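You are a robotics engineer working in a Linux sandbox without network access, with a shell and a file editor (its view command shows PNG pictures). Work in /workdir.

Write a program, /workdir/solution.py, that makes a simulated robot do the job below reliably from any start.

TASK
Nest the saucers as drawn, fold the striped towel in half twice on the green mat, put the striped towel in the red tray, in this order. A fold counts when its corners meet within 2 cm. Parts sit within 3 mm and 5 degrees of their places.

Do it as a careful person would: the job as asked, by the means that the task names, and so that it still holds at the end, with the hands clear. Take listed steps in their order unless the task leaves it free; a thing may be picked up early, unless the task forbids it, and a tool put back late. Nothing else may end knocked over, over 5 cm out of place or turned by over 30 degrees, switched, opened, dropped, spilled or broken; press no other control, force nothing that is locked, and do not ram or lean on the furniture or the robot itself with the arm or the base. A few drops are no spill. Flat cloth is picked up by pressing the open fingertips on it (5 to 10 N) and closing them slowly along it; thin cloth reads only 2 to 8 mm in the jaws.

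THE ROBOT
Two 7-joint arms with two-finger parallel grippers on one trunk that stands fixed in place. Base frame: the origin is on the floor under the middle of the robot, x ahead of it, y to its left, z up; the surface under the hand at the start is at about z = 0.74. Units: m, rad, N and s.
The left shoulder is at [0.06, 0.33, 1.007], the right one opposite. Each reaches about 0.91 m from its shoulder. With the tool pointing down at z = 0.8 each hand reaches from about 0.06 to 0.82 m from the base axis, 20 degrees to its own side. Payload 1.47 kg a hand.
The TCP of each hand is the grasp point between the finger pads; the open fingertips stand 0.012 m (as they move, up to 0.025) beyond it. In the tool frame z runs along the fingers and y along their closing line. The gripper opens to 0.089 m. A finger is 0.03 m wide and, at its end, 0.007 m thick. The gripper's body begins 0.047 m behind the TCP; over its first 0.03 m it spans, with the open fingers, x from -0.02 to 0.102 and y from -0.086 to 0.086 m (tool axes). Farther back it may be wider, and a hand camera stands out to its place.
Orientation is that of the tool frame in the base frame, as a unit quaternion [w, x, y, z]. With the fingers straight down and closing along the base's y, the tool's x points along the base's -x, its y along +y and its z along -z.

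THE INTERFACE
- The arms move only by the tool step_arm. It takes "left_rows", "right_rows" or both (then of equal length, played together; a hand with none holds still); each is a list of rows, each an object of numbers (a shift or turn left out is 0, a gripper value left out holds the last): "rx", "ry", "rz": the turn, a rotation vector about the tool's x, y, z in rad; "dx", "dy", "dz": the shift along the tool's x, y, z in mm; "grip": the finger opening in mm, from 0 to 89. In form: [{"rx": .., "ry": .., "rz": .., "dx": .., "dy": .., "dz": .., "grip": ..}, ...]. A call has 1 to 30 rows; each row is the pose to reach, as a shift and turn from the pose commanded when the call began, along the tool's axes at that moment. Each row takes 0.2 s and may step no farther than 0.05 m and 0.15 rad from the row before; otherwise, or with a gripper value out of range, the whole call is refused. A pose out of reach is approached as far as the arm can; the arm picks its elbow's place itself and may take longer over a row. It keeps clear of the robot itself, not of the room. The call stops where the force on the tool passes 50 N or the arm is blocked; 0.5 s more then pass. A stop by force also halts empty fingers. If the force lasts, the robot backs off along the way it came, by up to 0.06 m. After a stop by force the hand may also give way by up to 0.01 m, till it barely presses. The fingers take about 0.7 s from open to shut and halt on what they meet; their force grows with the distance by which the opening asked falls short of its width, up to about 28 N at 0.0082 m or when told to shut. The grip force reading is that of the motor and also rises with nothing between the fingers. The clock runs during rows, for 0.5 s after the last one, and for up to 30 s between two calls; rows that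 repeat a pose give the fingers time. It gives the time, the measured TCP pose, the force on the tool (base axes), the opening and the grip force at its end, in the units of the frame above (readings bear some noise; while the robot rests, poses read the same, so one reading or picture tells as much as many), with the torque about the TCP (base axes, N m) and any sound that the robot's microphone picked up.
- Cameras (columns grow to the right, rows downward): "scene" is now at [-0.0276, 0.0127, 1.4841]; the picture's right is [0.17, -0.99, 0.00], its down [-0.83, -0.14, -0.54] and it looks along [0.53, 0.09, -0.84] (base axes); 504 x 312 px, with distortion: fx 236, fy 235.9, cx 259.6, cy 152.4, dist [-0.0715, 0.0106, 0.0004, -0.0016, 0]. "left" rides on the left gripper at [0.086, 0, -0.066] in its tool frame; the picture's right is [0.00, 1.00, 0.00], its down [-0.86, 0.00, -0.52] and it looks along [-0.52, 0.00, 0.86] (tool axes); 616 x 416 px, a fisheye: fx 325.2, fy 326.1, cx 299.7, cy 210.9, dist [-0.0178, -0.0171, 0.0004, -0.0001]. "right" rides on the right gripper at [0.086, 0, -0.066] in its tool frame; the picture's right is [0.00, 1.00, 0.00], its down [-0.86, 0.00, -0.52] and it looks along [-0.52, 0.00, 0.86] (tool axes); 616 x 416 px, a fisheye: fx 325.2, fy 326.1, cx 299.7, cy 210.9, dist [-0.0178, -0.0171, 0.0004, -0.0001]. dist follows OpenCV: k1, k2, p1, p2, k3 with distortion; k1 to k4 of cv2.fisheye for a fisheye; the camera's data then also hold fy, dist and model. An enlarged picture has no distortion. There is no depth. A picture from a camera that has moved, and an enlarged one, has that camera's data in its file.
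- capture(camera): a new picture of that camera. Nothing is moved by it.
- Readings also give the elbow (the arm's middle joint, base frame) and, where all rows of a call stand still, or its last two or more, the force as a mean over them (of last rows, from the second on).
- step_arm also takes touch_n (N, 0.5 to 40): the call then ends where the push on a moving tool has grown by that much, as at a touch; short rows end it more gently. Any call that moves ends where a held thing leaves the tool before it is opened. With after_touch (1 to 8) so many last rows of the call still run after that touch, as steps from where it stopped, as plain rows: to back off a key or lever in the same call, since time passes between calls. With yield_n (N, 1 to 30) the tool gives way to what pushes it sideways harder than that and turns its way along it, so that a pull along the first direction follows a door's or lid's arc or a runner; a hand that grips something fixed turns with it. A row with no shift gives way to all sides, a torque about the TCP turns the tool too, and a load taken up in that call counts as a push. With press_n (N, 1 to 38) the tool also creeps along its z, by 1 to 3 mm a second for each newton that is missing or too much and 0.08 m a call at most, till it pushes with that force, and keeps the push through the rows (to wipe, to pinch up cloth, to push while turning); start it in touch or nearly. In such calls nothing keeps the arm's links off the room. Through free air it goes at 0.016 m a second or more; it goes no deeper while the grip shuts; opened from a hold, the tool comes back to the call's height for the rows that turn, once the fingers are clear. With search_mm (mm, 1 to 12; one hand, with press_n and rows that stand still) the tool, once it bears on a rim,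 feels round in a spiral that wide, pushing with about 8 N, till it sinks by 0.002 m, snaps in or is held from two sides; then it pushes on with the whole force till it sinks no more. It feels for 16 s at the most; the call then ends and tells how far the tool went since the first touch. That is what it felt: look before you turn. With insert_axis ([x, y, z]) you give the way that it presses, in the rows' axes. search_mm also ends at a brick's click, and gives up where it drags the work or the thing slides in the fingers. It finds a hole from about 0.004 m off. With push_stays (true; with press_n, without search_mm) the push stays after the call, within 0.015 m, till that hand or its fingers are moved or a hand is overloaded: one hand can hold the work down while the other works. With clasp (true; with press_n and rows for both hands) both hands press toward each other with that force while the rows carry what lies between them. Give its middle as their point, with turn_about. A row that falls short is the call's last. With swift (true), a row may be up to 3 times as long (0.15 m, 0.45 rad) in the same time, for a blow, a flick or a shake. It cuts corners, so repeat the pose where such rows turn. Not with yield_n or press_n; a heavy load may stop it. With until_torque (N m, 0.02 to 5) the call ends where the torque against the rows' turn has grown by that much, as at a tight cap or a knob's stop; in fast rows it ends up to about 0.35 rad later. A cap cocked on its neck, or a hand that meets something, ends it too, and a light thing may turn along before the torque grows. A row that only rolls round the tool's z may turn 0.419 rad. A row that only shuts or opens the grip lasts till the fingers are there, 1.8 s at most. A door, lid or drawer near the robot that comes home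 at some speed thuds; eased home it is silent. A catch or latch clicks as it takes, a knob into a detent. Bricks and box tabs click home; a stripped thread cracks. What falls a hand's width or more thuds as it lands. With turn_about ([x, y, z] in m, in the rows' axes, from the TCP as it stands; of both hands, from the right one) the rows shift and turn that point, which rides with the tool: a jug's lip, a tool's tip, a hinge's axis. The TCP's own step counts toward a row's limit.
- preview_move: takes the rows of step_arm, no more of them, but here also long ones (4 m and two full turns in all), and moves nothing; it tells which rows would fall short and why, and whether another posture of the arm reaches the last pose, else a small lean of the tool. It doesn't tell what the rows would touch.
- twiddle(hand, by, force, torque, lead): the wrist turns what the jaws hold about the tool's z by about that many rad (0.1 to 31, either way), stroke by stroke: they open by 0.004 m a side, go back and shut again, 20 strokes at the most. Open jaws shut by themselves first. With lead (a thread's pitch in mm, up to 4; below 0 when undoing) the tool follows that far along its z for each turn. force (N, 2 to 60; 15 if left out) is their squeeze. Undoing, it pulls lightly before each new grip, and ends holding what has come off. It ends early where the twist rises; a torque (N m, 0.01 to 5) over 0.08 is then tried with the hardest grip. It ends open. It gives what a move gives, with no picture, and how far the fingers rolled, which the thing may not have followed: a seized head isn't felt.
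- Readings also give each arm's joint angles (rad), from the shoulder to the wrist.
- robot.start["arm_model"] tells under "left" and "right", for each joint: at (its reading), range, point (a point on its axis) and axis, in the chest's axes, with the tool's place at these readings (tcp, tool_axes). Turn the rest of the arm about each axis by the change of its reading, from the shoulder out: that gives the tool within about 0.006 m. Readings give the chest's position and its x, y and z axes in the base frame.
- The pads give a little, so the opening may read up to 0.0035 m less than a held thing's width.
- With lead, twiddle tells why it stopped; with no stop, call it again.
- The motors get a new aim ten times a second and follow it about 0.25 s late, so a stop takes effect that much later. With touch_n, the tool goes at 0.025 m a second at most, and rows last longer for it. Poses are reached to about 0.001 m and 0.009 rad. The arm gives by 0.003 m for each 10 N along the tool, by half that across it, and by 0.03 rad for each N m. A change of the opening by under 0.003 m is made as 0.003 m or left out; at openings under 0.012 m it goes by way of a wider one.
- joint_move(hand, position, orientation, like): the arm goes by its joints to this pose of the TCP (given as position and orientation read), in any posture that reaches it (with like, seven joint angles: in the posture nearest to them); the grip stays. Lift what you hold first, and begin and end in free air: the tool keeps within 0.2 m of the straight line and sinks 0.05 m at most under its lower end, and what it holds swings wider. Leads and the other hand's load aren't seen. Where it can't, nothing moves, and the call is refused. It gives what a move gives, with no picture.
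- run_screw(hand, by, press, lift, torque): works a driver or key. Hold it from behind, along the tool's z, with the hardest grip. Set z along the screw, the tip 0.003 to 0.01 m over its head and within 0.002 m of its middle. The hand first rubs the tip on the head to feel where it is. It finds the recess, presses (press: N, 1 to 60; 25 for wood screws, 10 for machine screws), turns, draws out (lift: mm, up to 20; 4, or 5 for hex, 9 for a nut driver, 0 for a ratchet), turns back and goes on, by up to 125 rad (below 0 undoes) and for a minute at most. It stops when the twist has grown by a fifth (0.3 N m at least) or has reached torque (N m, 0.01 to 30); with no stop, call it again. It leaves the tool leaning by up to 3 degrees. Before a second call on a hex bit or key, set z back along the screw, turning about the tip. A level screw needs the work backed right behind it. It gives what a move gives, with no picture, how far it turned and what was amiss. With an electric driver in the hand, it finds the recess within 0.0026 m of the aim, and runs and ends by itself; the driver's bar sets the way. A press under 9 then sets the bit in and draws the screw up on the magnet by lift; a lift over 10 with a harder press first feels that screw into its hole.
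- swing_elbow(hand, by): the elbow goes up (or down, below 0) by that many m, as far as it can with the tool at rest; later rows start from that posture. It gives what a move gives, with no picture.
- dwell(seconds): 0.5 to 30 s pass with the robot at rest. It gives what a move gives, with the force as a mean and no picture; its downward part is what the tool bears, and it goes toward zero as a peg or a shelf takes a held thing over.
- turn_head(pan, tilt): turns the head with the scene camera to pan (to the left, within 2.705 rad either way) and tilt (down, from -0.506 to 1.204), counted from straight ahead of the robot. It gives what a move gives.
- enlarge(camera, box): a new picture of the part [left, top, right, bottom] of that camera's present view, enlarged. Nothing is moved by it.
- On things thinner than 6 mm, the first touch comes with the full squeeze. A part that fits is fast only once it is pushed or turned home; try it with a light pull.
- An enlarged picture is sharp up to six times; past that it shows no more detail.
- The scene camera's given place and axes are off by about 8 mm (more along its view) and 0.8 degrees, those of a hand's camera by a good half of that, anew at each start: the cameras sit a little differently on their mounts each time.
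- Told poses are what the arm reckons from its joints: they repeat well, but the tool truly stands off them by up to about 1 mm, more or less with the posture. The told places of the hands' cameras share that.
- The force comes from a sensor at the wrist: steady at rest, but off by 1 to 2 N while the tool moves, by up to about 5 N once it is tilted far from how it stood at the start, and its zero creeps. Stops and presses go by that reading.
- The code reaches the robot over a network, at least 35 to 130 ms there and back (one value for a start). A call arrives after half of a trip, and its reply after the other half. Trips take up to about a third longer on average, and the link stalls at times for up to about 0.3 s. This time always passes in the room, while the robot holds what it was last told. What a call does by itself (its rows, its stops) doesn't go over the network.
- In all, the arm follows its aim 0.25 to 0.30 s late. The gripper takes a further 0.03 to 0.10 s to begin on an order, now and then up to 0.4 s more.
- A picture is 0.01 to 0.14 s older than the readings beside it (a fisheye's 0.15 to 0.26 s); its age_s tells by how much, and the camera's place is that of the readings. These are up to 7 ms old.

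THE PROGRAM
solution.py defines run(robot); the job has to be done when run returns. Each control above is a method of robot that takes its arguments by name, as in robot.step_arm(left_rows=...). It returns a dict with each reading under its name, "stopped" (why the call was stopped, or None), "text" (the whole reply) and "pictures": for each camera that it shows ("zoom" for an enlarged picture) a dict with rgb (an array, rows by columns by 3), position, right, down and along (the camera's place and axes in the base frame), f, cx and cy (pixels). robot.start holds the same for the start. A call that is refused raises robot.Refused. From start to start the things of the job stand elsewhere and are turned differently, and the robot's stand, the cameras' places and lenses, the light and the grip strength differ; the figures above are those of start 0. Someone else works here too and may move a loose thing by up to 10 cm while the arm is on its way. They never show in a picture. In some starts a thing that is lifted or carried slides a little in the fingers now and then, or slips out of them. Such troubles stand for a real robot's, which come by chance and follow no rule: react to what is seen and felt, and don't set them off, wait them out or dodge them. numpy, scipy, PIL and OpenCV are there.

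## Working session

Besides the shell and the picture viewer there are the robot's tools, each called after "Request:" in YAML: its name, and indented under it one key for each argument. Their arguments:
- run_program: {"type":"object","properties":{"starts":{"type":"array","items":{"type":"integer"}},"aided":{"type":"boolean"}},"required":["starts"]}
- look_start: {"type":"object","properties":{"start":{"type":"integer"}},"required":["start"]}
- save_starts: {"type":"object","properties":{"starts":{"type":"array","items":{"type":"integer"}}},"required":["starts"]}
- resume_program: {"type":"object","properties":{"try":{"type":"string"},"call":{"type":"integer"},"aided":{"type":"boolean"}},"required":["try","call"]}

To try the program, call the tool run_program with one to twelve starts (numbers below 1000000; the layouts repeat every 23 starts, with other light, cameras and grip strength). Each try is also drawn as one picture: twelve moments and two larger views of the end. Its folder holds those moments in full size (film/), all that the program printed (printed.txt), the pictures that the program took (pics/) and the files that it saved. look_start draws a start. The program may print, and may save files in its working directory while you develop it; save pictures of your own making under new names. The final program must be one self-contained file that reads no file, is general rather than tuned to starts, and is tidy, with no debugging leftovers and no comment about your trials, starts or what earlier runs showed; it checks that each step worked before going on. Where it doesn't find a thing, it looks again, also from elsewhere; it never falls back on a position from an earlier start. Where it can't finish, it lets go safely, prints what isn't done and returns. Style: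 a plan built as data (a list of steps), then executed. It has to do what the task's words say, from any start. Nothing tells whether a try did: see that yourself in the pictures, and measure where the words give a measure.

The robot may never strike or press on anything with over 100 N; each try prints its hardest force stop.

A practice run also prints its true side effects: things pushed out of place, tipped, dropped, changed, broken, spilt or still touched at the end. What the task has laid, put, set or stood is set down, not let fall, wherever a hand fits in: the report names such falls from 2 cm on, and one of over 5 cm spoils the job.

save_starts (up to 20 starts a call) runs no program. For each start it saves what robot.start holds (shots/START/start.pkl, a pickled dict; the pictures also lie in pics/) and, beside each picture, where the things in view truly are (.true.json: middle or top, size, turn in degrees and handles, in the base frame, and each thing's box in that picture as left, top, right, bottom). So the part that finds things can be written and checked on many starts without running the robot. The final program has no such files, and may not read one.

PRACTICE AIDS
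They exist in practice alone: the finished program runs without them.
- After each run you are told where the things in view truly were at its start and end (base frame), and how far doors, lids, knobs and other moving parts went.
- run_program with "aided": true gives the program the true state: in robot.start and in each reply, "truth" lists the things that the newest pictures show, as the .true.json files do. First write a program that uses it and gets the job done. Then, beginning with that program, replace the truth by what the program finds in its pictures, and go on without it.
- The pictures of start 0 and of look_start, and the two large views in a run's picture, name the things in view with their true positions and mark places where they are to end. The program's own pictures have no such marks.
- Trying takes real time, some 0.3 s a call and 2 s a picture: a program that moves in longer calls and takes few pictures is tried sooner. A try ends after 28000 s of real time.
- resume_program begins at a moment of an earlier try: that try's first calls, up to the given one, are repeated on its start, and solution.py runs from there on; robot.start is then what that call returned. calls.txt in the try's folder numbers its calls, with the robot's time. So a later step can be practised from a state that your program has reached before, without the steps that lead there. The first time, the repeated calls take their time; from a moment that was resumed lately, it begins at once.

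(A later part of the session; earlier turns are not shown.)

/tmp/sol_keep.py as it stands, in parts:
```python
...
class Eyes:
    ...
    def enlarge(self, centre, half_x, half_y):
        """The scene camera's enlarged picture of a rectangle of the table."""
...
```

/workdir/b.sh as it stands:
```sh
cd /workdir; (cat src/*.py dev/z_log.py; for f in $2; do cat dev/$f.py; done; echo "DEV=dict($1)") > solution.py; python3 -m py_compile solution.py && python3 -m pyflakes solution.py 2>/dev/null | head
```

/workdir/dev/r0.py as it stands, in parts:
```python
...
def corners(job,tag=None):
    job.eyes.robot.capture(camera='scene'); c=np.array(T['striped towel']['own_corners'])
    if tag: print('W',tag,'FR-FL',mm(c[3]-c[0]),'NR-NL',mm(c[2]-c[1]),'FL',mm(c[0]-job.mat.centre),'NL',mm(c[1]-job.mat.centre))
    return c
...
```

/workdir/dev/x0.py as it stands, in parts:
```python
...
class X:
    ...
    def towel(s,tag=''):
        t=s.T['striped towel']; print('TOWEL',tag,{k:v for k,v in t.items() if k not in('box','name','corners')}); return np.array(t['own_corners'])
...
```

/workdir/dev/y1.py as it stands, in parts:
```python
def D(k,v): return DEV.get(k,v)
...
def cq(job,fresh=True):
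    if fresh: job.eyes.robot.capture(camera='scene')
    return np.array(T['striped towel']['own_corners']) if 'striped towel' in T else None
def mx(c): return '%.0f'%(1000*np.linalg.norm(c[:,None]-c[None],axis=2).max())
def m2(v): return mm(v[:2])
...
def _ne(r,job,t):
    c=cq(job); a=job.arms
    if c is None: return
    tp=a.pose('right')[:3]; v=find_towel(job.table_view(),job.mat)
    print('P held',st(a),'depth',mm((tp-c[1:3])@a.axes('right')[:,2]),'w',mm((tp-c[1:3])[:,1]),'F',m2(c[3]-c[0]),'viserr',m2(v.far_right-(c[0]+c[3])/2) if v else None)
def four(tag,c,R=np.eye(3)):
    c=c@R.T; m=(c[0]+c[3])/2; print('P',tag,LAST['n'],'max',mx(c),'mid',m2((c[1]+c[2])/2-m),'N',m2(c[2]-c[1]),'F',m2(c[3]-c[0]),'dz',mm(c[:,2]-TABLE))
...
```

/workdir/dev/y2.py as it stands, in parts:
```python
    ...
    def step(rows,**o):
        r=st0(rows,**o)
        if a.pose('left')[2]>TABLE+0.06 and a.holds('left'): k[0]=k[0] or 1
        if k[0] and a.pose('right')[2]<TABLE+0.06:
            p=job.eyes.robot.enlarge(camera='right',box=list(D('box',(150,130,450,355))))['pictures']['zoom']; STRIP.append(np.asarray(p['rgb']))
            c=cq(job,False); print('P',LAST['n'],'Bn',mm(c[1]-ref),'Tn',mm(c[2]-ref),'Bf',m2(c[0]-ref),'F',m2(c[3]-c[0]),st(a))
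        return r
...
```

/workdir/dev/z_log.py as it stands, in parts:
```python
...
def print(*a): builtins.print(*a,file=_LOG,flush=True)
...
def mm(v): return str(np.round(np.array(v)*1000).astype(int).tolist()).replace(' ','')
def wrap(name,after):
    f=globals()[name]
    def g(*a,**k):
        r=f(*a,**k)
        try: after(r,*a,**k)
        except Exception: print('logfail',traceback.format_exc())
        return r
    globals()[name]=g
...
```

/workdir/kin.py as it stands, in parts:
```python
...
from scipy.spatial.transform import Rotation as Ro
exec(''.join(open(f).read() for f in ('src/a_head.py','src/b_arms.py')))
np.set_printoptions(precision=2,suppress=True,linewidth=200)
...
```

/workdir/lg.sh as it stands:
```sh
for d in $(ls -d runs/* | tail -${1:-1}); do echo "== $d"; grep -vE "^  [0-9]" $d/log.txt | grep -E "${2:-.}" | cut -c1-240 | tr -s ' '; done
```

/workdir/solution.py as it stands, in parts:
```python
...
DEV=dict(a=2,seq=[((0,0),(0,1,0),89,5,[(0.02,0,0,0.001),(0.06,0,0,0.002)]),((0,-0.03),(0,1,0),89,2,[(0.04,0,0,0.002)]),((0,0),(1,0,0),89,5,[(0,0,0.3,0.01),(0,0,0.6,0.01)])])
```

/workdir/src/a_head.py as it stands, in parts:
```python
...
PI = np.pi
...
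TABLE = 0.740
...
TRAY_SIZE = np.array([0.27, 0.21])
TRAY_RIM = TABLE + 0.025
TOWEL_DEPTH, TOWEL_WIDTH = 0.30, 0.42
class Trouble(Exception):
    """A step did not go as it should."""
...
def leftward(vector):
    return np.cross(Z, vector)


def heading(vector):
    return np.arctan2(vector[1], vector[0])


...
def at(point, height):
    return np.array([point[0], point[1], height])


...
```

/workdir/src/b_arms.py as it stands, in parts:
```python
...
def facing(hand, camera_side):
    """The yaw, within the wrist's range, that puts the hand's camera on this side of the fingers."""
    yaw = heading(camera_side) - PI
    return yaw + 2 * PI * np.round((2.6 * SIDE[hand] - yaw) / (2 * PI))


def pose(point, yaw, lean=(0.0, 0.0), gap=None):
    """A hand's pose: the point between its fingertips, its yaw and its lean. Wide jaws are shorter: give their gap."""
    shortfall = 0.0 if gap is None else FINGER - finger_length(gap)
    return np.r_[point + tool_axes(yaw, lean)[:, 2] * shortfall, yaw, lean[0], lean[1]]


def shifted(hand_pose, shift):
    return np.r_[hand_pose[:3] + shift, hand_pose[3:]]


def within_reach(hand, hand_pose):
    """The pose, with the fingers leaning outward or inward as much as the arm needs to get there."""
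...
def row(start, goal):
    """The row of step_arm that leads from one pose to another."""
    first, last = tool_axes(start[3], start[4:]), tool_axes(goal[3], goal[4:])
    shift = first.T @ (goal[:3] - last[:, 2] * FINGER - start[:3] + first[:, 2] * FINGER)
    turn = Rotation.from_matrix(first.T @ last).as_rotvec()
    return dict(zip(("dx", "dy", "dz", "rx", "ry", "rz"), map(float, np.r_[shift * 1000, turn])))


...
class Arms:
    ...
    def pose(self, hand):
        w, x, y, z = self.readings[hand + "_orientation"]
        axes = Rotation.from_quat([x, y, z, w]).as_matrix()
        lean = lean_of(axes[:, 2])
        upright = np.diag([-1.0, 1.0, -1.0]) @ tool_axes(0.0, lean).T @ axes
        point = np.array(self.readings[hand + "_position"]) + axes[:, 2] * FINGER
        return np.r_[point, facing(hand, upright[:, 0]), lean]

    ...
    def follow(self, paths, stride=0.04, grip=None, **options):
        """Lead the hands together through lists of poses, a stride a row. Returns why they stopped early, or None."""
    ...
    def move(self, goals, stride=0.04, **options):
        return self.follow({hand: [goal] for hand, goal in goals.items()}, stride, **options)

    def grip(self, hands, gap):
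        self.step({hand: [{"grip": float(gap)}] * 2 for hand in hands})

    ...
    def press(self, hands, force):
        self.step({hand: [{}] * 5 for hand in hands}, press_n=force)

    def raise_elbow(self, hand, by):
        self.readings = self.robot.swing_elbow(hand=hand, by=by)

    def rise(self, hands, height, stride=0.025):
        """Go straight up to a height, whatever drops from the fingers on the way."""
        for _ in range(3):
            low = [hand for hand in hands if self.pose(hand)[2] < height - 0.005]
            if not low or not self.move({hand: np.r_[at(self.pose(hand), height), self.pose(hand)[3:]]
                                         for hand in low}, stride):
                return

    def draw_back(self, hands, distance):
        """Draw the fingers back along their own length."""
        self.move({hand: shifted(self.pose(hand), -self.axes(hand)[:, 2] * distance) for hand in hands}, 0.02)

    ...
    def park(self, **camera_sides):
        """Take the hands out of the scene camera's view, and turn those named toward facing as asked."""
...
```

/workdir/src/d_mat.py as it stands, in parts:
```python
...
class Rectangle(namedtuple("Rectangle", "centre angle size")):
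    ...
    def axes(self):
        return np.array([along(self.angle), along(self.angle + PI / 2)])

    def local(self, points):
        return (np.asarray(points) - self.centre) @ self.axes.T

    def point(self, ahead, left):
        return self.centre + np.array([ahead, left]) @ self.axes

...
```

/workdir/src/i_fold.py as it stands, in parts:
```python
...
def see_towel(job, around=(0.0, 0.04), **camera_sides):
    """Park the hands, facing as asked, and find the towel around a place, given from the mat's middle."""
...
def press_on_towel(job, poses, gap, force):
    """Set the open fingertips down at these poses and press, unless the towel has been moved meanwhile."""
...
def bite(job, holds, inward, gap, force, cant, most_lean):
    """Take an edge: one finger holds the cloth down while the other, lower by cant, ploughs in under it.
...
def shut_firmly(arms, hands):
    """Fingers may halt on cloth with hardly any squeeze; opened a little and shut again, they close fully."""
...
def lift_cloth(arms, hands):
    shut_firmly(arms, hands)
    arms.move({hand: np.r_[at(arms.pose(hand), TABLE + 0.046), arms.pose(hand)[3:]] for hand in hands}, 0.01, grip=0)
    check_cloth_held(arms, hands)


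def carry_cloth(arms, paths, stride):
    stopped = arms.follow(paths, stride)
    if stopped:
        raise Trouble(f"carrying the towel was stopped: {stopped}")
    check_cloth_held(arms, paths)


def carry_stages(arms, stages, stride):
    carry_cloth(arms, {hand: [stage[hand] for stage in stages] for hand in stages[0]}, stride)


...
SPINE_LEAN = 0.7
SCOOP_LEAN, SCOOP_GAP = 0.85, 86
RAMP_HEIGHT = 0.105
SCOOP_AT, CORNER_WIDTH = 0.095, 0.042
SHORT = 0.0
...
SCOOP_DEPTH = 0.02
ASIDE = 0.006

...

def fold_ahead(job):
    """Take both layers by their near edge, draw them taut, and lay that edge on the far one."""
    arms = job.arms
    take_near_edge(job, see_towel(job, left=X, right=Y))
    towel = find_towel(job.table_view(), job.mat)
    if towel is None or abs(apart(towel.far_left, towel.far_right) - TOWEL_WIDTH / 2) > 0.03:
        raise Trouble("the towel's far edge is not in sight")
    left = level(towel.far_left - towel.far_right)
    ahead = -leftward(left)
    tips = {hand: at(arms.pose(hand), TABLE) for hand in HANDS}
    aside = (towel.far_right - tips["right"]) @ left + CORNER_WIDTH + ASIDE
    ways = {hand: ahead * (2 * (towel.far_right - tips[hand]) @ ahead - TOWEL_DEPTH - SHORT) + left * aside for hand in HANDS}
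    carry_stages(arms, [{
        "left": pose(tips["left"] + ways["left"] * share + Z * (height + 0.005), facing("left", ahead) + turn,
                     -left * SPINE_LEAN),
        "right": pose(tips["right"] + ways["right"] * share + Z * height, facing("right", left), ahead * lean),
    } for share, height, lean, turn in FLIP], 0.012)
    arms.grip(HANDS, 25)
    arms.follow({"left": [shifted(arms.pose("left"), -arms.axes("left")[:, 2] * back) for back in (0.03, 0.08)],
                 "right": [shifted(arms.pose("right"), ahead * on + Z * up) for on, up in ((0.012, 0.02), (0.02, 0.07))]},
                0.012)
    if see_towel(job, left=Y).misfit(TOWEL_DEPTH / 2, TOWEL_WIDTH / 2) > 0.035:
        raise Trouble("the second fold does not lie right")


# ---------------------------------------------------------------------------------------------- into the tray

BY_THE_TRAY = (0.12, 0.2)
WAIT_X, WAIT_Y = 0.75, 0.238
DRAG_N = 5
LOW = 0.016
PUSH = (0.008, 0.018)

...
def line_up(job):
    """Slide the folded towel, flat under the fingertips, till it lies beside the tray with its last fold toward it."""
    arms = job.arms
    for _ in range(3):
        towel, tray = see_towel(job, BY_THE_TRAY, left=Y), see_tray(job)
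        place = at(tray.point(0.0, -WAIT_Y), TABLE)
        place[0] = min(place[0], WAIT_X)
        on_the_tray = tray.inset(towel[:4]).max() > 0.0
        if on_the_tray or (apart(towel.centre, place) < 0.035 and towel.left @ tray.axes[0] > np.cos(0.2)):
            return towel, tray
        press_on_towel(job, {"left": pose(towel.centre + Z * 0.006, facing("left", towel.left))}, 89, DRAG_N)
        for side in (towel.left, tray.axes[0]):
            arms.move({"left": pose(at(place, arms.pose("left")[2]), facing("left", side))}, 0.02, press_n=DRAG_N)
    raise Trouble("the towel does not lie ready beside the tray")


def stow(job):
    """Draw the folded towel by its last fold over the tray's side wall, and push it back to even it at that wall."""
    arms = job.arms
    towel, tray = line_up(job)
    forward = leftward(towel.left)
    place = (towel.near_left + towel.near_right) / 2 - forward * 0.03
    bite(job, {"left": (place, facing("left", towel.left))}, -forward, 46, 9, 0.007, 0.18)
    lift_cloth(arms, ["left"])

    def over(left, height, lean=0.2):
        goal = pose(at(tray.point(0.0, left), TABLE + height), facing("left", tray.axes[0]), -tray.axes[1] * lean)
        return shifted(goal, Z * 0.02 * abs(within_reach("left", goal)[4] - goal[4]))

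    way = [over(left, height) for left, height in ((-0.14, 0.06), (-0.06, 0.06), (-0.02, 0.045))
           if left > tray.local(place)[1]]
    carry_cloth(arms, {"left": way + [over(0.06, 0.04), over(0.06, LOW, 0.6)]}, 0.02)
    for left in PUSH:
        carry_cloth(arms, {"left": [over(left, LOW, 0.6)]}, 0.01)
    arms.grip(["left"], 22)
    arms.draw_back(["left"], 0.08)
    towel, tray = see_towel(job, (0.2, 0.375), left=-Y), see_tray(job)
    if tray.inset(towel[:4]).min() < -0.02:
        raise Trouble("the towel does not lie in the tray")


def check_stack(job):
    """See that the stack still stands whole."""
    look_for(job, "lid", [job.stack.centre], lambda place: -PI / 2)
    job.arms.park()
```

```bash
cd /workdir; python3 - <<'E'
p='src/i_fold.py'; s=open(p).read()
s=s.replace('''# ---------------------------------------------------------------------------------------------- into the tray
''','''STROKE_N, STROKE_GAP = 1.5, 89
STROKE = (0.014, 0.025)


def stroke(job, towel, ground, length):
    """Stroke the top layer toward the open edge, so lightly that the layers under it stay where they are."""
    arms = job.arms
    outward = -leftward(towel.left)
    start = at(towel.centre - towel.left * 0.035 - outward * length / 2, ground + 0.003)
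    press_on_towel(job, {"left": pose(start, facing("left", towel.left))}, STROKE_GAP, STROKE_N)
    arms.move({"left": shifted(arms.pose("left"), outward * length)}, 0.002, press_n=STROKE_N)


def even_corners(job):
    """The outer layer has the longer way round the second fold and falls short; stroke it out to the other corners."""
    stroke(job, see_towel(job, left=Y), TABLE, STROKE[0])


# ---------------------------------------------------------------------------------------------- into the tray
''')
s=s.replace('''        raise Trouble("the towel does not lie in the tray")
''','''        raise Trouble("the towel does not lie in the tray")
    stroke(job, towel, TABLE + 0.004, STROKE[1])
    arms.park()
''').replace("(0.2, 0.375), left=-Y)","(0.2, 0.375), left=X)").replace("PUSH = (0.008, 0.018)","PUSH = (0.022,)")
open(p,'w').write(s)
E
cat > dev/y7.py <<'E'
def rz(a): return Rotation.from_euler('z',a).as_matrix()
def stroke(job, towel, ground, length):
    arms = job.arms
    outward = -leftward(towel.left); R=rz(-heading(outward))
    def pr(tag): c=cq(job); four(tag+' F%.1f z%.1f Bf%s'%(arms.readings['left_ft_force'][2],(arms.readings['left_position'][2]-0.0122-ground)*1000,m2(c[0])),c,R)
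    start = at(towel.centre - towel.left * 0.035 - outward * length / 2, ground + 0.003)
    press_on_towel(job, {"left": pose(start, facing("left", towel.left))}, STROKE_GAP, STROKE_N); pr('pressed')
    for i in range(3):
        arms.move({"left": shifted(arms.pose("left"), outward * length/3)}, 0.002, press_n=STROKE_N); pr(' stroke')
    arms.rise(['left'],TABLE+0.05); pr(' up')
def main(job):
    globals().update({k:v for k,v in DEV.items() if k.isupper()})
    try:
        for f in (fold_across,fold_ahead,even_corners,stow)[D('a',0):D('b',4)]: f(job)
    except Trouble as t: print('P',t)
E
sh b.sh "a=2" "r0 mt y1 y7"
```

```text
(no output)
```

Request:
resume_program:
  try: "174_start6"
  call: 109
  aided: true

```text
start 6: the program ran to its end; ended at 312 s after 81 calls; force stops 0; side effects: none; picture: runs/180_start6/film.png
truly, at the start (base frame, m): blue mixing saucer middle [0.29, -0.413, 0.753], turned 78.0 degrees; green mixing saucer middle [0.463, -0.311, 0.755], turned -106.0 degrees; yellow mixing saucer middle [0.37, -0.28, 0.755], turned -143.0 degrees; orange mixing saucer middle [0.528, -0.409, 0.754], turned 123.0 degrees; red mixing saucer middle [0.392, -0.403, 0.755], turned 78.0 degrees; saucer lid middle [0.248, -0.294, 0.76], turned 140.0 degrees; striped towel middle [0.306, 0.424, 0.728], its own corners [[0.482, 0.558, 0.664], [0.184, 0.556, 0.632], [0.178, 0.246, 0.684], [0.431, 0.212, 0.744]], 78% lying open; green mat top [0.425, 0.05, 0.74], turned -90.0 degrees; linen tray top [0.625, 0.425, 0.744], turned -90.0 degrees; saucer board middle [0.425, -0.305, 0.743], turned -90.0 degrees; saucer stand middle [0.555, -0.257, 0.753], turned -90.0 degrees; red tray middle [0.625, 0.425, 0.752], turned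 -90.0 degrees
truly, at the end (base frame, m): blue mixing saucer middle [0.29, -0.413, 0.753], turned 78.0 degrees; green mixing saucer middle [0.463, -0.311, 0.755], turned -106.0 degrees; yellow mixing saucer middle [0.37, -0.28, 0.755], turned -143.0 degrees; orange mixing saucer middle [0.528, -0.409, 0.754], turned 123.0 degrees; red mixing saucer middle [0.392, -0.403, 0.755], turned 78.0 degrees; saucer lid middle [0.248, -0.294, 0.76], turned 140.0 degrees; striped towel middle [0.61, 0.388, 0.751], its own corners [[0.514, 0.325, 0.746], [0.509, 0.327, 0.766], [0.511, 0.324, 0.749], [0.513, 0.325, 0.748]], 25% lying open; green mat top [0.425, 0.05, 0.74], turned -90.0 degrees; linen tray top [0.625, 0.425, 0.744], turned -90.0 degrees; saucer board middle [0.425, -0.305, 0.743], turned -90.0 degrees; red tray middle [0.625, 0.425, 0.752], turned -90.0 degrees; saucer stand middle [0.555, -0.257, 0.753], turned -90.0 degrees
```

```bash
cd /workdir; sh lg.sh 1 "^(P|CRASH|  +#)"
```

```text
== runs/180_start6
P pick 202.6 203.7
P pressed F2.1 z4.6 Bf[598,-122] 9 max 17 mid [3,-1] N [16,1] F [-3,-1] dz [1,6,1,2]
P stroke F1.9 z4.5 Bf[601,-121] 11 max 17 mid [4,-2] N [16,1] F [-3,-1] dz [1,6,1,2]
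P stroke F1.9 z4.5 Bf[605,-121] 13 max 16 mid [5,-2] N [15,2] F [-3,-1] dz [1,6,1,2]
P stroke F1.7 z4.9 Bf[609,-121] 15 max 15 mid [5,-2] N [14,2] F [-3,-1] dz [1,6,1,2]
P up F-0.1 z62.1 Bf[609,-121] 17 max 15 mid [5,-1] N [14,1] F [-3,-1] dz [1,6,1,2]
P lined 44 max 18 mid [4,-2] N [17,1] F [-4,0] dz [1,6,1,2]
P at [-7,-244] rot -1 tray [-2,-1]
P pressed F1.2 z4.4 Bf[512,326] 67 max 22 mid [-7,-3] N [20,1] F [-8,-1] dz [5,10,8,6]
P stroke F1.3 z4.0 Bf[513,325] 69 max 19 mid [-7,-4] N [17,1] F [-3,-2] dz [5,12,9,8]
P stroke F1.2 z4.2 Bf[513,325] 71 max 20 mid [-4,-4] N [11,2] F [0,-1] dz [6,22,9,8]
P stroke F2.1 z3.7 Bf[514,325] 73 max 22 mid [-2,-3] N [6,1] F [0,-1] dz [6,27,9,8]
P up F-0.3 z56.4 Bf[514,325] 75 max 21 mid [0,-4] N [3,2] F [0,-1] dz [6,26,9,8]
P tray 10.8 79 max 21 mid [-1,-4] N [3,2] F [0,-1] dz [6,26,9,8]
```

```bash
cd /workdir; cat > dev/y8.py <<'E'
def main(job):
    a=job.arms; t=see_towel(job,left=Y)
    def pr(tag): c=cq(job); four(tag+' F%.1f z%.1f x%.1f Bf%s'%(a.readings['left_ft_force'][2],(a.readings['left_position'][2]-0.0122-TABLE)*1000,a.pose('left')[0]*1000,m2(c[0])),c)
    start=at(t.centre-Y*0.035-X*0.012,TABLE+0.003); yaw=facing('left',Y)
    a.move({'left':pose(start+Z*0.003,yaw,gap=89)},grip=89); a.press(['left'],1.5); pr('pressed'); p0=a.pose('left')
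    for i,h in enumerate(D('hs',())):
        a.follow({'left':[shifted(p0,X*0.006*i+Z*h/1000),shifted(p0,X*0.006*(i+1)+Z*h/1000)]},0.002); pr(' h %.1f'%h)
    a.rise(['left'],TABLE+0.03); pr(' up')
E
sh b.sh "a=2,hs=(3,2,1.4,0.9,0.4)" "r0 mt y1 y8"
```

```text
(no output)
```

Request:
resume_program:
  try: "174_start6"
  call: 109
  aided: true

```text
start 6: the program ran to its end; ended at 221 s after 20 calls; force stops 0; side effects: none; picture: runs/181_start6/film.png
truly, at the start (base frame, m): blue mixing saucer middle [0.29, -0.413, 0.753], turned 78.0 degrees; green mixing saucer middle [0.463, -0.311, 0.755], turned -106.0 degrees; yellow mixing saucer middle [0.37, -0.28, 0.755], turned -143.0 degrees; orange mixing saucer middle [0.528, -0.409, 0.754], turned 123.0 degrees; red mixing saucer middle [0.392, -0.403, 0.755], turned 78.0 degrees; saucer lid middle [0.248, -0.294, 0.76], turned 140.0 degrees; striped towel middle [0.306, 0.424, 0.728], its own corners [[0.482, 0.558, 0.664], [0.184, 0.556, 0.632], [0.178, 0.246, 0.684], [0.431, 0.212, 0.744]], 78% lying open; green mat top [0.425, 0.05, 0.74], turned -90.0 degrees; linen tray top [0.625, 0.425, 0.744], turned -90.0 degrees; saucer board middle [0.425, -0.305, 0.743], turned -90.0 degrees; saucer stand middle [0.555, -0.257, 0.753], turned -90.0 degrees; red tray middle [0.625, 0.425, 0.752], turned -90.0 degrees
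truly, at the end (base frame, m): blue mixing saucer middle [0.29, -0.413, 0.753], turned 78.0 degrees; green mixing saucer middle [0.463, -0.311, 0.755], turned -106.0 degrees; yellow mixing saucer middle [0.37, -0.28, 0.755], turned -143.0 degrees; orange mixing saucer middle [0.528, -0.409, 0.754], turned 123.0 degrees; red mixing saucer middle [0.392, -0.403, 0.755], turned 78.0 degrees; saucer lid middle [0.248, -0.294, 0.76], turned 140.0 degrees; striped towel middle [0.538, -0.029, 0.745], its own corners [[0.613, -0.123, 0.741], [0.615, -0.126, 0.745], [0.629, -0.122, 0.741], [0.61, -0.124, 0.742]], 28% lying open; green mat top [0.425, 0.05, 0.74], turned -90.0 degrees; linen tray top [0.625, 0.425, 0.744], turned -90.0 degrees; saucer stand middle [0.555, -0.257, 0.753], turned -90.0 degrees; saucer board middle [0.425, -0.305, 0.743], turned -90.0 degrees; saucer leaflet middle [0.879, 0.215, 0.873], turned -90.0 degrees
```

```bash
cd /workdir; sh lg.sh 1 "^(P|CRASH|  +#)"
```

```text
== runs/181_start6
P pick 202.6 203.7
P pressed F1.7 z4.4 x517.7 Bf[601,-123] 6 max 17 mid [6,-3] N [16,3] F [-3,-1] dz [1,5,1,2]
P h 3.0 F0.0 z6.4 x523.9 Bf[601,-123] 8 max 17 mid [6,-3] N [16,3] F [-3,-1] dz [1,5,1,2]
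P h 2.0 F-0.1 z6.5 x529.3 Bf[601,-123] 10 max 17 mid [8,-2] N [16,3] F [-3,-1] dz [1,5,1,2]
P h 1.4 F0.2 z6.2 x536.1 Bf[602,-123] 12 max 19 mid [10,-2] N [15,4] F [-3,-1] dz [1,5,1,2]
P h 0.9 F1.8 z5.1 x541.8 Bf[607,-123] 14 max 20 mid [11,-1] N [15,5] F [-3,-1] dz [1,5,1,2]
P h 0.4 F1.6 z4.9 x547.5 Bf[613,-123] 16 max 19 mid [11,-2] N [14,4] F [-3,-1] dz [1,5,1,2]
P up F-0.3 z40.6 x547.5 Bf[613,-123] 18 max 19 mid [11,-1] N [14,4] F [-3,-1] dz [1,5,1,2]
```

```bash
cd /workdir; cat > dev/y9.py <<'E'
def take_near_edge(job, towel):
    arms = job.arms
    ahead = towel.ahead
    left = leftward(ahead)
    spine = towel.near_left + ahead * 0.022 - left * 0.028
    def pr(tag):
        c=cq(job); print('P',tag,'N',mm(c[2]-c[1]),'F',m2(c[3]-c[0]),'Bf',m2(c[0]-towel.far_right),'Bn',mm(c[1]-towel.near_right))
    def holder(shift, height):
        return pose(spine + shift + Z * height, facing("left", ahead), -left * SPINE_LEAN)
    def scoop(depth, inward, height, gap=SCOOP_GAP, lean=SCOOP_LEAN):
        lower_tip = towel.near_right + ahead * depth + left * inward + Z * height
        middle = lower_tip + (ahead * np.cos(lean) + Z * np.sin(lean)) * (gap / 2000 + 0.007)
        return pose(middle, facing("right", left), ahead * lean, gap)
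    pr('start')
    bite(job, {"left": (spine, facing("left", ahead))}, -left, 44, 9, 0.005, 0.18); pr('bitten')
    lift_cloth(arms, ["left"]); pr('lifted')
    carry_stages(arms, [{"left": holder(ahead * D('ra',0.01) - left * 0.03, RAMP_HEIGHT)}], 0.012); pr('ramp')
    arms.move({"right": scoop(-0.04, -0.02, 0.12, lean=0.0)}, grip=SCOOP_GAP)
    arms.raise_elbow("right", 0.2)
    arms.follow({"right": [scoop(-0.05, 0.03, 0.02), scoop(-0.035, SCOOP_AT, 0.002)]}, 0.02)
    deep=SCOOP_DEPTH+D('extra',0.015)
    for inward in (SCOOP_AT, CORNER_WIDTH + 0.008):
        arms.move({"right": scoop(deep, inward, 0.002)}, 0.01); pr('scoop')
    arms.move({"left": holder(0.0, 0.04), "right": scoop(deep + 0.003, CORNER_WIDTH, 0.003)}, 0.01); pr('lowered')
    arms.move({"right": scoop(SCOOP_DEPTH + 0.003, CORNER_WIDTH, 0.003)}, 0.01); pr('withdrawn')
    arms.step({"right": [dict(row(arms.pose("right"), scoop(SCOOP_DEPTH + 0.003, CORNER_WIDTH, 0.003, max(gap, 4))), grip=float(gap))
                         for gap in [*range(SCOOP_GAP - 8, 10, -8), 0, 0]]})
    shut_firmly(arms, ["right"]); pr('shut')
    towed = np.r_[at(arms.pose("right")[:3] - ahead * 0.025, TABLE + 0.018), arms.pose("right")[3:]]
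    carry_stages(arms, [{"left": holder(-ahead * 0.025, 0.022), "right": towed}], 0.01); pr('towed')
    _ne(None,job,towel)
E
sh b.sh "a=1,b=2" "r0 mt y1 y9"
```

```text
(no output)
```

Request:
resume_program:
  try: "174_start6"
  call: 77
  aided: true

```text
start 6: the program ran to its end; ended at 208 s after 47 calls; force stops 0; side effects: none; picture: runs/182_start6/film.png
truly, at the start (base frame, m): blue mixing saucer middle [0.29, -0.413, 0.753], turned 78.0 degrees; green mixing saucer middle [0.463, -0.311, 0.755], turned -106.0 degrees; yellow mixing saucer middle [0.37, -0.28, 0.755], turned -143.0 degrees; orange mixing saucer middle [0.528, -0.409, 0.754], turned 123.0 degrees; red mixing saucer middle [0.392, -0.403, 0.755], turned 78.0 degrees; saucer lid middle [0.248, -0.294, 0.76], turned 140.0 degrees; striped towel middle [0.306, 0.424, 0.728], its own corners [[0.482, 0.558, 0.664], [0.184, 0.556, 0.632], [0.178, 0.246, 0.684], [0.431, 0.212, 0.744]], 78% lying open; green mat top [0.425, 0.05, 0.74], turned -90.0 degrees; linen tray top [0.625, 0.425, 0.744], turned -90.0 degrees; saucer board middle [0.425, -0.305, 0.743], turned -90.0 degrees; saucer stand middle [0.555, -0.257, 0.753], turned -90.0 degrees; red tray middle [0.625, 0.425, 0.752], turned -90.0 degrees
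truly, at the end (base frame, m): blue mixing saucer middle [0.29, -0.413, 0.753], turned 78.0 degrees; green mixing saucer middle [0.463, -0.311, 0.755], turned -106.0 degrees; yellow mixing saucer middle [0.37, -0.28, 0.755], turned -143.0 degrees; orange mixing saucer middle [0.528, -0.409, 0.754], turned 123.0 degrees; red mixing saucer middle [0.392, -0.403, 0.755], turned 78.0 degrees; saucer lid middle [0.248, -0.294, 0.76], turned 140.0 degrees; striped towel middle [0.519, -0.025, 0.745], its own corners [[0.59, -0.129, 0.741], [0.582, -0.125, 0.745], [0.598, -0.122, 0.742], [0.584, -0.13, 0.743]], 27% lying open; green mat top [0.425, 0.05, 0.74], turned -90.0 degrees; linen tray top [0.625, 0.425, 0.744], turned -90.0 degrees; saucer board middle [0.425, -0.305, 0.743], turned -90.0 degrees; red tray middle [0.625, 0.425, 0.752], turned -90.0 degrees; saucer stand middle [0.555, -0.257, 0.753], turned -90.0 degrees
```

```bash
cd /workdir; sh lg.sh 1 "^(P|CRASH|  +#)"
```

```text
== runs/182_start6
P pick 202.6 145.4
P start N [-2,-7,2] F [0,0] Bf [-6,4] Bn [4,9,1]
P bitten N [-2,-7,2] F [0,0] Bf [-6,4] Bn [4,9,1]
P lifted N [-2,-7,3] F [0,0] Bf [-6,7] Bn [4,8,1]
P ramp N [-2,-7,2] F [-1,0] Bf [-6,15] Bn [3,9,1]
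P scoop N [-2,-9,1] F [-1,0] Bf [-6,15] Bn [3,11,2]
P scoop N [-5,-5,7] F [-2,-1] Bf [-6,16] Bn [7,-3,4]
P lowered N [-5,3,12] F [-6,-1] Bf [-6,16] Bn [12,-6,20]
P withdrawn N [-6,3,8] F [-6,-1] Bf [-6,16] Bn [8,-3,21]
P shut N [-4,3,10] F [-5,-2] Bf [-7,16] Bn [9,-3,24]
P towed N [-4,3,11] F [-6,-1] Bf [-34,-3] Bn [-17,-3,30]
P held 2.4 2.4 depth [23,33] w [44,41] F [-6,-1] viserr [2,-1]
P f2 45 max 17 mid [3,6] N [16,3] F [-6,-1] dz [1,5,2,3]
```

```bash
cd /workdir; python3 - <<'E'
p='dev/y9.py'; s=open(p).read()
a=s.index("    deep=SCOOP_DEPTH"); b=s.index("    shut_firmly")
s=s[:a]+'''    w1,w2,sl,hl=D('w',(0.05,0.042,0.0,0.04))
    for inward in (SCOOP_AT, w1):
        arms.move({"right": scoop(SCOOP_DEPTH, inward, 0.002)}, 0.01)
    pr('scoop')
    arms.move({"left": holder(-left*sl, hl), "right": scoop(SCOOP_DEPTH + 0.003, w2, 0.003)}, 0.01); pr('lowered')
    arms.step({"right": [dict(row(arms.pose("right"), scoop(SCOOP_DEPTH + 0.003, w2, 0.003, max(gap, 4))), grip=float(gap))
                         for gap in [*range(SCOOP_GAP - 8, 10, -8), 0, 0]]})
'''+s[b:]
s=s.replace("pr('start')","").replace("; pr('bitten')","").replace("; pr('lifted')","").replace("holder(-ahead * 0.025, 0.022)","holder(-ahead * 0.025-left*D('sl2',0), 0.022)")
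s+="    if D('stop',0): raise Trouble('stop')\n"
open(p,'w').write(s)
E
sh b.sh "a=1,b=2,stop=1,w=(0.038,0.048,0.014,0.04),sl2=0.006" "r0 mt y1 y9"
```

```text
(no output)
```

Request:
resume_program:
  try: "174_start6"
  call: 77
  aided: true

```text
start 6: the program ran to its end; ended at 187 s after 31 calls; force stops 0; side effects: brush towel is still touched; picture: runs/183_start6/film.png
truly, at the start (base frame, m): blue mixing saucer middle [0.29, -0.413, 0.753], turned 78.0 degrees; green mixing saucer middle [0.463, -0.311, 0.755], turned -106.0 degrees; yellow mixing saucer middle [0.37, -0.28, 0.755], turned -143.0 degrees; orange mixing saucer middle [0.528, -0.409, 0.754], turned 123.0 degrees; red mixing saucer middle [0.392, -0.403, 0.755], turned 78.0 degrees; saucer lid middle [0.248, -0.294, 0.76], turned 140.0 degrees; striped towel middle [0.306, 0.424, 0.728], its own corners [[0.482, 0.558, 0.664], [0.184, 0.556, 0.632], [0.178, 0.246, 0.684], [0.431, 0.212, 0.744]], 78% lying open; green mat top [0.425, 0.05, 0.74], turned -90.0 degrees; linen tray top [0.625, 0.425, 0.744], turned -90.0 degrees; saucer board middle [0.425, -0.305, 0.743], turned -90.0 degrees; saucer stand middle [0.555, -0.257, 0.753], turned -90.0 degrees; red tray middle [0.625, 0.425, 0.752], turned -90.0 degrees
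truly, at the end (base frame, m): blue mixing saucer middle [0.29, -0.413, 0.753], turned 78.0 degrees; green mixing saucer middle [0.463, -0.311, 0.755], turned -106.0 degrees; yellow mixing saucer middle [0.37, -0.28, 0.755], turned -143.0 degrees; orange mixing saucer middle [0.528, -0.409, 0.754], turned 123.0 degrees; saucer lid middle [0.248, -0.294, 0.76], turned 140.0 degrees; striped towel middle [0.443, -0.027, 0.745], its own corners [[0.598, -0.125, 0.741], [0.304, -0.126, 0.767], [0.303, -0.132, 0.775], [0.596, -0.126, 0.746]], 51% lying open; green mat top [0.425, 0.05, 0.74], turned -90.0 degrees; linen tray top [0.625, 0.425, 0.744], turned -90.0 degrees; saucer board middle [0.425, -0.305, 0.743], turned -90.0 degrees; saucer stand middle [0.555, -0.257, 0.753], turned -90.0 degrees
```

```bash
cd /workdir; sh lg.sh 1 "^(P|CRASH|  +#)"
```

```text
== runs/183_start6
P pick 202.6 145.4
P ramp N [-2,-7,2] F [-1,0] Bf [-7,14] Bn [3,8,1]
P scoop N [-4,-5,5] F [-1,-1] Bf [-7,15] Bn [8,-3,5]
P lowered N [-2,-6,7] F [-1,0] Bf [-7,14] Bn [8,3,19]
P shut N [-2,-6,7] F [-1,-1] Bf [-7,15] Bn [9,2,19]
P towed N [-1,-7,8] F [-2,-1] Bf [-30,0] Bn [-16,2,27]
P held 2.4 2.4 depth [21,27] w [46,52] F [-2,-1] viserr [3,-1]
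P stop
```

```bash
cd /workdir; python3 - <<'E'
p='src/i_fold.py'; s=open(p).read()
a=s.index("STROKE_N, STROKE_GAP"); b=s.index("# ---------------------------------------------------------------------------------------------- into the tray")
s=s[:a]+s[b:]
a=s.index("    for inward in (SCOOP_AT, CORNER_WIDTH + 0.008):"); b=s.index("def fold_ahead")
s=s[:a]+'''    for inward in (SCOOP_AT, CORNER_WIDTH - 0.01):
        arms.move({"right": scoop(SCOOP_DEPTH, inward, 0.002)}, 0.01)
    under = (SCOOP_DEPTH + 0.003, CORNER_WIDTH, 0.003)
    arms.move({"left": holder(-left * 0.014, 0.04), "right": scoop(*under)}, 0.01)
    arms.step({"right": [dict(row(arms.pose("right"), scoop(*under, max(gap, 4))), grip=float(gap))
                         for gap in [*range(SCOOP_GAP - 8, 10, -8), 0, 0]]})
    shut_firmly(arms, ["right"])
    towed = np.r_[at(arms.pose("right")[:3] - ahead * 0.025, TABLE + 0.018), arms.pose("right")[3:]]
    carry_stages(arms, [{"left": holder(-ahead * 0.025 - left * 0.006, 0.022), "right": towed}], 0.01)


'''+s[b:]
s=s.replace("SCOOP_AT, CORNER_WIDTH = 0.095, 0.042","SCOOP_AT, CORNER_WIDTH = 0.095, 0.048").replace("ASIDE = 0.006","ASIDE = 0.003")
s=s.replace("towel.left @ tray.axes[0] > np.cos(0.2)","towel.left @ tray.axes[0] > np.cos(0.3)")
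s=s.replace('''    stroke(job, towel, TABLE + 0.004, STROKE[1])
    arms.park()
''','''    stroke(job, towel, tray)
''').replace("(0.2, 0.375), left=X)","(0.2, 0.375), left=X)")
s=s.replace('''def check_stack(job):''','''STROKE_N, STROKE_GAP, STROKE_FROM, STROKE = 1.5, 20, 0.06, 0.015


def stroke(job, towel, tray):
    """The tow leaves the top layer short. Stroke it out to the wall, lightly, while the wall stops the layers below."""
    arms = job.arms
    start = at(tray.point(tray.local(towel.far_right)[0] + 0.035, -STROKE_FROM), TRAY_FLOOR + 0.003)
    press_on_towel(job, {"left": pose(start, facing("left", tray.axes[0]))}, STROKE_GAP, STROKE_N)
    arms.move({"left": shifted(arms.pose("left"), -tray.axes[1] * STROKE)}, 0.002, press_n=STROKE_N)
    arms.park()


def check_stack(job):''')
open(p,'w').write(s)
p='src/a_head.py'; s=open(p).read()
s=s.replace("TRAY_RIM = TABLE + 0.025","TRAY_FLOOR, TRAY_RIM = TABLE + 0.004, TABLE + 0.025"); open(p,'w').write(s)
E
cat > dev/y7.py <<'E'
def rz(a): return Rotation.from_euler('z',a).as_matrix()
def _sw(r,job,around=None,**k):
    if around==BY_THE_TRAY: print('P seen',m2(r.centre-job.mat.point(0.2,0.375)),'rot %.0f'%np.degrees(heading(r.left)))
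wrap('see_towel',_sw)
def stroke(job, towel, tray):
    arms = job.arms
    def pr(tag): c=cq(job); four(tag+' F%.1f z%.1f Bf%s'%(arms.readings['left_ft_force'][2],(arms.pose('left')[2]-TRAY_FLOOR)*1000,m2(tray.local(c[0]))),c,rz(PI/2))
    start = at(tray.point(tray.local(towel.far_right)[0] + 0.035, -STROKE_FROM), TRAY_FLOOR + 0.003); pr('laid')
    press_on_towel(job, {"left": pose(start, facing("left", tray.axes[0]))}, STROKE_GAP, STROKE_N); pr('pressed')
    for i in range(3):
        arms.move({"left": shifted(arms.pose("left"), -tray.axes[1] * STROKE/3)}, 0.002, press_n=STROKE_N); pr(' stroke')
    arms.rise(['left'],TABLE+0.07); pr(' up')
E
sh b.sh "a=1" "r0 mt y1 y7"
```

```text
(no output)
```

Request:
resume_program:
  try: "174_start6"
  call: 77
  aided: true

```text
start 6: the program ran to its end; ended at 264 s after 83 calls; force stops 0; side effects: none; picture: runs/184_start6/film.png
truly, at the start (base frame, m): blue mixing saucer middle [0.29, -0.413, 0.753], turned 78.0 degrees; green mixing saucer middle [0.463, -0.311, 0.755], turned -106.0 degrees; yellow mixing saucer middle [0.37, -0.28, 0.755], turned -143.0 degrees; orange mixing saucer middle [0.528, -0.409, 0.754], turned 123.0 degrees; red mixing saucer middle [0.392, -0.403, 0.755], turned 78.0 degrees; saucer lid middle [0.248, -0.294, 0.76], turned 140.0 degrees; striped towel middle [0.306, 0.424, 0.728], its own corners [[0.482, 0.558, 0.664], [0.184, 0.556, 0.632], [0.178, 0.246, 0.684], [0.431, 0.212, 0.744]], 78% lying open; green mat top [0.425, 0.05, 0.74], turned -90.0 degrees; linen tray top [0.625, 0.425, 0.744], turned -90.0 degrees; saucer board middle [0.425, -0.305, 0.743], turned -90.0 degrees; saucer stand middle [0.555, -0.257, 0.753], turned -90.0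 degrees; red tray middle [0.625, 0.425, 0.752], turned -90.0 degrees
truly, at the end (base frame, m): blue mixing saucer middle [0.29, -0.413, 0.753], turned 78.0 degrees; green mixing saucer middle [0.463, -0.311, 0.755], turned -106.0 degrees; yellow mixing saucer middle [0.37, -0.28, 0.755], turned -143.0 degrees; orange mixing saucer middle [0.528, -0.409, 0.754], turned 123.0 degrees; red mixing saucer middle [0.392, -0.403, 0.755], turned 78.0 degrees; saucer lid middle [0.248, -0.294, 0.76], turned 140.0 degrees; striped towel middle [0.618, 0.403, 0.752], its own corners [[0.52, 0.324, 0.746], [0.518, 0.35, 0.753], [0.52, 0.333, 0.756], [0.525, 0.341, 0.752]], 25% lying open; green mat top [0.425, 0.05, 0.74], turned -90.0 degrees; linen tray top [0.625, 0.425, 0.744], turned -90.0 degrees; red tray middle [0.625, 0.425, 0.752], turned -90.0 degrees; saucer board middle [0.425, -0.305, 0.743], turned -90.0 degrees; saucer leaflet middle [0.879, 0.215, 0.873], turned -90.0 degrees; saucer stand middle [0.555, -0.257, 0.753], turned -90.0 degrees
```

```bash
cd /workdir; sh lg.sh 1 "^(P|CRASH|  +#)"
```

```text
== runs/184_start6
P pick 202.6 145.4
P held 2.4 2.4 depth [22,28] w [46,50] F [-3,-1] viserr [3,-1]
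P f2 33 max 13 mid [2,2] N [12,-2] F [-2,0] dz [1,6,3,3]
P seen [-104,-452] rot 80
P seen [5,-243] rot 13
P lined 47 max 19 mid [-3,-1] N [18,4] F [-1,-1] dz [1,6,4,3]
P at [7,-243] rot 13 tray [-2,-1]
P laid F-0.1 z236.9 Bf[-104,-99] 65 max 40 mid [-18,-3] N [21,3] F [-23,5] dz [5,9,8,7]
P pressed F2.0 z5.8 Bf[-104,-99] 71 max 40 mid [-18,-3] N [21,3] F [-23,5] dz [5,11,9,7]
P stroke F1.8 z5.8 Bf[-104,-100] 73 max 37 mid [-16,-3] N [20,3] F [-20,6] dz [5,11,9,7]
P stroke F1.2 z5.9 Bf[-103,-100] 75 max 31 mid [-13,-3] N [19,3] F [-17,5] dz [5,10,8,7]
P stroke F1.7 z5.6 Bf[-103,-100] 77 max 26 mid [-8,-4] N [18,3] F [-17,6] dz [7,11,12,10]
P up F-0.2 z65.6 Bf[-103,-100] 79 max 27 mid [-9,-4] N [17,2] F [-17,5] dz [6,13,16,12]
P tray 10.0 81 max 27 mid [-9,-3] N [17,2] F [-17,5] dz [6,13,16,12]
```

```bash
cd /workdir; cat > dev/y6.py <<'E'
def rz(a): return Rotation.from_euler('z',a).as_matrix()
def main(job):
    a=job.arms; t=see_towel(job,left=Y); four('start',cq(job)); c0=t.centre; yaw=facing('left',Y); G=89
    a.move({'left':pose(c0+Z*0.008,yaw,gap=G)},grip=G); b0=cq(job)[0]-a.pose('left')[:3]
    def pr(tag): c=cq(job); R=rz(yaw-a.pose('left')[3]); four(tag+' lag%s'%m2(R@(c[0]-a.pose('left')[:3])-b0),c,R)
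    for F,dx,dy,dr,stride in D('seq',()):
        a.press(['left'],F)
        a.move({'left':pose(at(c0+X*dx+Y*dy,a.pose('left')[2]),yaw+dr)},stride,press_n=F); pr(' move %s'%((F,dx,dy,dr,stride),))
    a.rise(['left'],TABLE+0.04); pr(' up')
E
sh b.sh "a=2,seq=[(10,0.09,0.2,-1.57,0.02),(10,0,0,0,0.02),(5,0.09,0.2,-1.57,0.02),(5,0,0,0,0.02),(10,0,0,-1.57,0.02)]" "r0 mt y1 y6"
```

```text
(no output)
```

Request:
resume_program:
  try: "174_start6"
  call: 109
  aided: true

```text
start 6: the program ran to its end; ended at 236 s after 26 calls; force stops 0; side effects: none; picture: runs/185_start6/film.png
truly, at the start (base frame, m): blue mixing saucer middle [0.29, -0.413, 0.753], turned 78.0 degrees; green mixing saucer middle [0.463, -0.311, 0.755], turned -106.0 degrees; yellow mixing saucer middle [0.37, -0.28, 0.755], turned -143.0 degrees; orange mixing saucer middle [0.528, -0.409, 0.754], turned 123.0 degrees; red mixing saucer middle [0.392, -0.403, 0.755], turned 78.0 degrees; saucer lid middle [0.248, -0.294, 0.76], turned 140.0 degrees; striped towel middle [0.306, 0.424, 0.728], its own corners [[0.482, 0.558, 0.664], [0.184, 0.556, 0.632], [0.178, 0.246, 0.684], [0.431, 0.212, 0.744]], 78% lying open; green mat top [0.425, 0.05, 0.74], turned -90.0 degrees; linen tray top [0.625, 0.425, 0.744], turned -90.0 degrees; saucer board middle [0.425, -0.305, 0.743], turned -90.0 degrees; saucer stand middle [0.555, -0.257, 0.753], turned -90.0 degrees; red tray middle [0.625, 0.425, 0.752], turned -90.0 degrees
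truly, at the end (base frame, m): blue mixing saucer middle [0.29, -0.413, 0.753], turned 78.0 degrees; green mixing saucer middle [0.463, -0.311, 0.755], turned -106.0 degrees; yellow mixing saucer middle [0.37, -0.28, 0.755], turned -143.0 degrees; orange mixing saucer middle [0.528, -0.409, 0.754], turned 123.0 degrees; red mixing saucer middle [0.392, -0.403, 0.755], turned 78.0 degrees; saucer lid middle [0.248, -0.294, 0.76], turned 140.0 degrees; striped towel middle [0.533, -0.022, 0.747], its own corners [[0.441, -0.097, 0.741], [0.434, -0.091, 0.745], [0.439, -0.107, 0.741], [0.439, -0.094, 0.742]], 26% lying open; green mat top [0.425, 0.05, 0.74], turned -90.0 degrees; linen tray top [0.625, 0.425, 0.744], turned -90.0 degrees; saucer stand middle [0.555, -0.257, 0.753], turned -90.0 degrees; saucer board middle [0.425, -0.305, 0.743], turned -90.0 degrees; saucer leaflet middle [0.879, 0.215, 0.873], turned -90.0 degrees
```

```bash
cd /workdir; sh lg.sh 1 "^(P|CRASH|  +#)"
```

```text
== runs/185_start6
P pick 202.6 203.7
P start 4 max 17 mid [4,-1] N [16,1] F [-4,-1] dz [1,6,1,2]
P move (10, 0.09, 0.2, -1.57, 0.02) lag[4,1] 9 max 18 mid [4,-1] N [17,2] F [-4,-1] dz [1,6,1,2]
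P move (10, 0, 0, 0, 0.02) lag[-7,3] 12 max 17 mid [5,-3] N [16,4] F [-3,-1] dz [1,5,1,2]
P move (5, 0.09, 0.2, -1.57, 0.02) lag[3,1] 15 max 18 mid [3,-2] N [17,2] F [-3,-1] dz [1,6,1,2]
P move (5, 0, 0, 0, 0.02) lag[-4,1] 18 max 17 mid [5,-3] N [16,2] F [-3,-1] dz [1,6,1,2]
P move (10, 0, 0, -1.57, 0.02) lag[-3,7] 21 max 16 mid [3,-3] N [15,4] F [-4,-2] dz [1,6,1,2]
P up lag[3,8] 24 max 17 mid [4,-3] N [16,5] F [-3,-2] dz [1,5,1,2]
```

```bash
cd /workdir; python3 - <<'E'
p='src/i_fold.py'; s=open(p).read()
s=s.replace('''        for side in (towel.left, tray.axes[0]):
            arms.move({"left": pose(at(place, arms.pose("left")[2]), facing("left", side))}, 0.02, press_n=DRAG_N)
''','''        arms.move({"left": pose(at(place, arms.pose("left")[2]), facing("left", tray.axes[0]))}, 0.02, press_n=DRAG_N)
''').replace("DRAG_N = 5","DRAG_N = 9").replace("np.cos(0.3)","np.cos(0.15)")
open(p,'w').write(s)
E
cat > dev/y10.py <<'E'
def stow(job):
    arms = job.arms
    towel, tray = line_up(job)
    def pr(tag,pic=1):
        c=cq(job); h=arms.pose('left')[:3]; d=c-h; L=np.hypot(d[:,1],d[:,2])
        print('P',tag,'%.1f'%arms.gap('left'),'max',mx(c),'rel Bf: Tf',mm((c[3]-c[0])),'Tn',mm(c[2]-c[0]),'Bn',mm(c[1]-c[0]),'Bf',mm(tray.local(c[0])),'z',mm(c[0,2]-TABLE))
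        if pic: STRIP.append(job.eyes.enlarge(at(h-Y*0.05-X*0.04,TABLE+0.03),0.10,0.13).rgb)
    forward = leftward(towel.left); d=D('d',0.03)
    place = (towel.near_left + towel.near_right) / 2 - forward * d - towel.left*D('off',0)
    bite(job, {"left": (place, facing("left", towel.left))}, -forward, d*1000+16, 9, 0.007, 0.18); pr('bitten',0)
    lift_cloth(arms, ["left"]); pr('lifted')
    def over(left, height, lean=0.2):
        goal = pose(at(tray.point(-D('off',0), left), TABLE + height), facing("left", tray.axes[0]), -tray.axes[1] * lean)
        return shifted(goal, Z * 0.02 * abs(within_reach("left", goal)[4] - goal[4]))
    for w in D('way',()):
        carry_cloth(arms, {"left": [over(*w)]}, 0.02); pr('at %s'%(w,))
    arms.grip(["left"], 22)
    arms.draw_back(["left"], 0.08); pr('free')
E
sh b.sh "a=2,way=[(-0.15,0.06),(-0.08,0.06),(-0.02,0.05),(0.02,0.04),(0.06,0.04),(0.06,0.016,0.6),(0.02,0.016,0.6),(0.008,0.016,0.6)]" "r0 mt y1 y10"
```

```text
(no output)
```

Request:
resume_program:
  try: "174_start6"
  call: 109
  aided: true

```text
start 6: the program ran to its end; ended at 266 s after 67 calls; force stops 0; side effects: none; picture: runs/186_start6/film.png
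truly, at the start (base frame, m): blue mixing saucer middle [0.29, -0.413, 0.753], turned 78.0 degrees; green mixing saucer middle [0.463, -0.311, 0.755], turned -106.0 degrees; yellow mixing saucer middle [0.37, -0.28, 0.755], turned -143.0 degrees; orange mixing saucer middle [0.528, -0.409, 0.754], turned 123.0 degrees; red mixing saucer middle [0.392, -0.403, 0.755], turned 78.0 degrees; saucer lid middle [0.248, -0.294, 0.76], turned 140.0 degrees; striped towel middle [0.306, 0.424, 0.728], its own corners [[0.482, 0.558, 0.664], [0.184, 0.556, 0.632], [0.178, 0.246, 0.684], [0.431, 0.212, 0.744]], 78% lying open; green mat top [0.425, 0.05, 0.74], turned -90.0 degrees; linen tray top [0.625, 0.425, 0.744], turned -90.0 degrees; saucer board middle [0.425, -0.305, 0.743], turned -90.0 degrees; saucer stand middle [0.555, -0.257, 0.753], turned -90.0 degrees; red tray middle [0.625, 0.425, 0.752], turned -90.0 degrees
truly, at the end (base frame, m): blue mixing saucer middle [0.29, -0.413, 0.753], turned 78.0 degrees; green mixing saucer middle [0.463, -0.311, 0.755], turned -106.0 degrees; yellow mixing saucer middle [0.37, -0.28, 0.755], turned -143.0 degrees; orange mixing saucer middle [0.528, -0.409, 0.754], turned 123.0 degrees; red mixing saucer middle [0.392, -0.403, 0.755], turned 78.0 degrees; saucer lid middle [0.248, -0.294, 0.76], turned 140.0 degrees; striped towel middle [0.611, 0.401, 0.75], its own corners [[0.507, 0.33, 0.745], [0.509, 0.346, 0.75], [0.506, 0.329, 0.746], [0.506, 0.341, 0.747]], 26% lying open; green mat top [0.425, 0.05, 0.74], turned -90.0 degrees; linen tray top [0.625, 0.425, 0.744], turned -90.0 degrees; red tray middle [0.625, 0.425, 0.752], turned -90.0 degrees; saucer board middle [0.425, -0.305, 0.743], turned -90.0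 degrees; saucer leaflet middle [0.879, 0.215, 0.873], turned -90.0 degrees; saucer stand middle [0.555, -0.257, 0.753], turned -90.0 degrees
```

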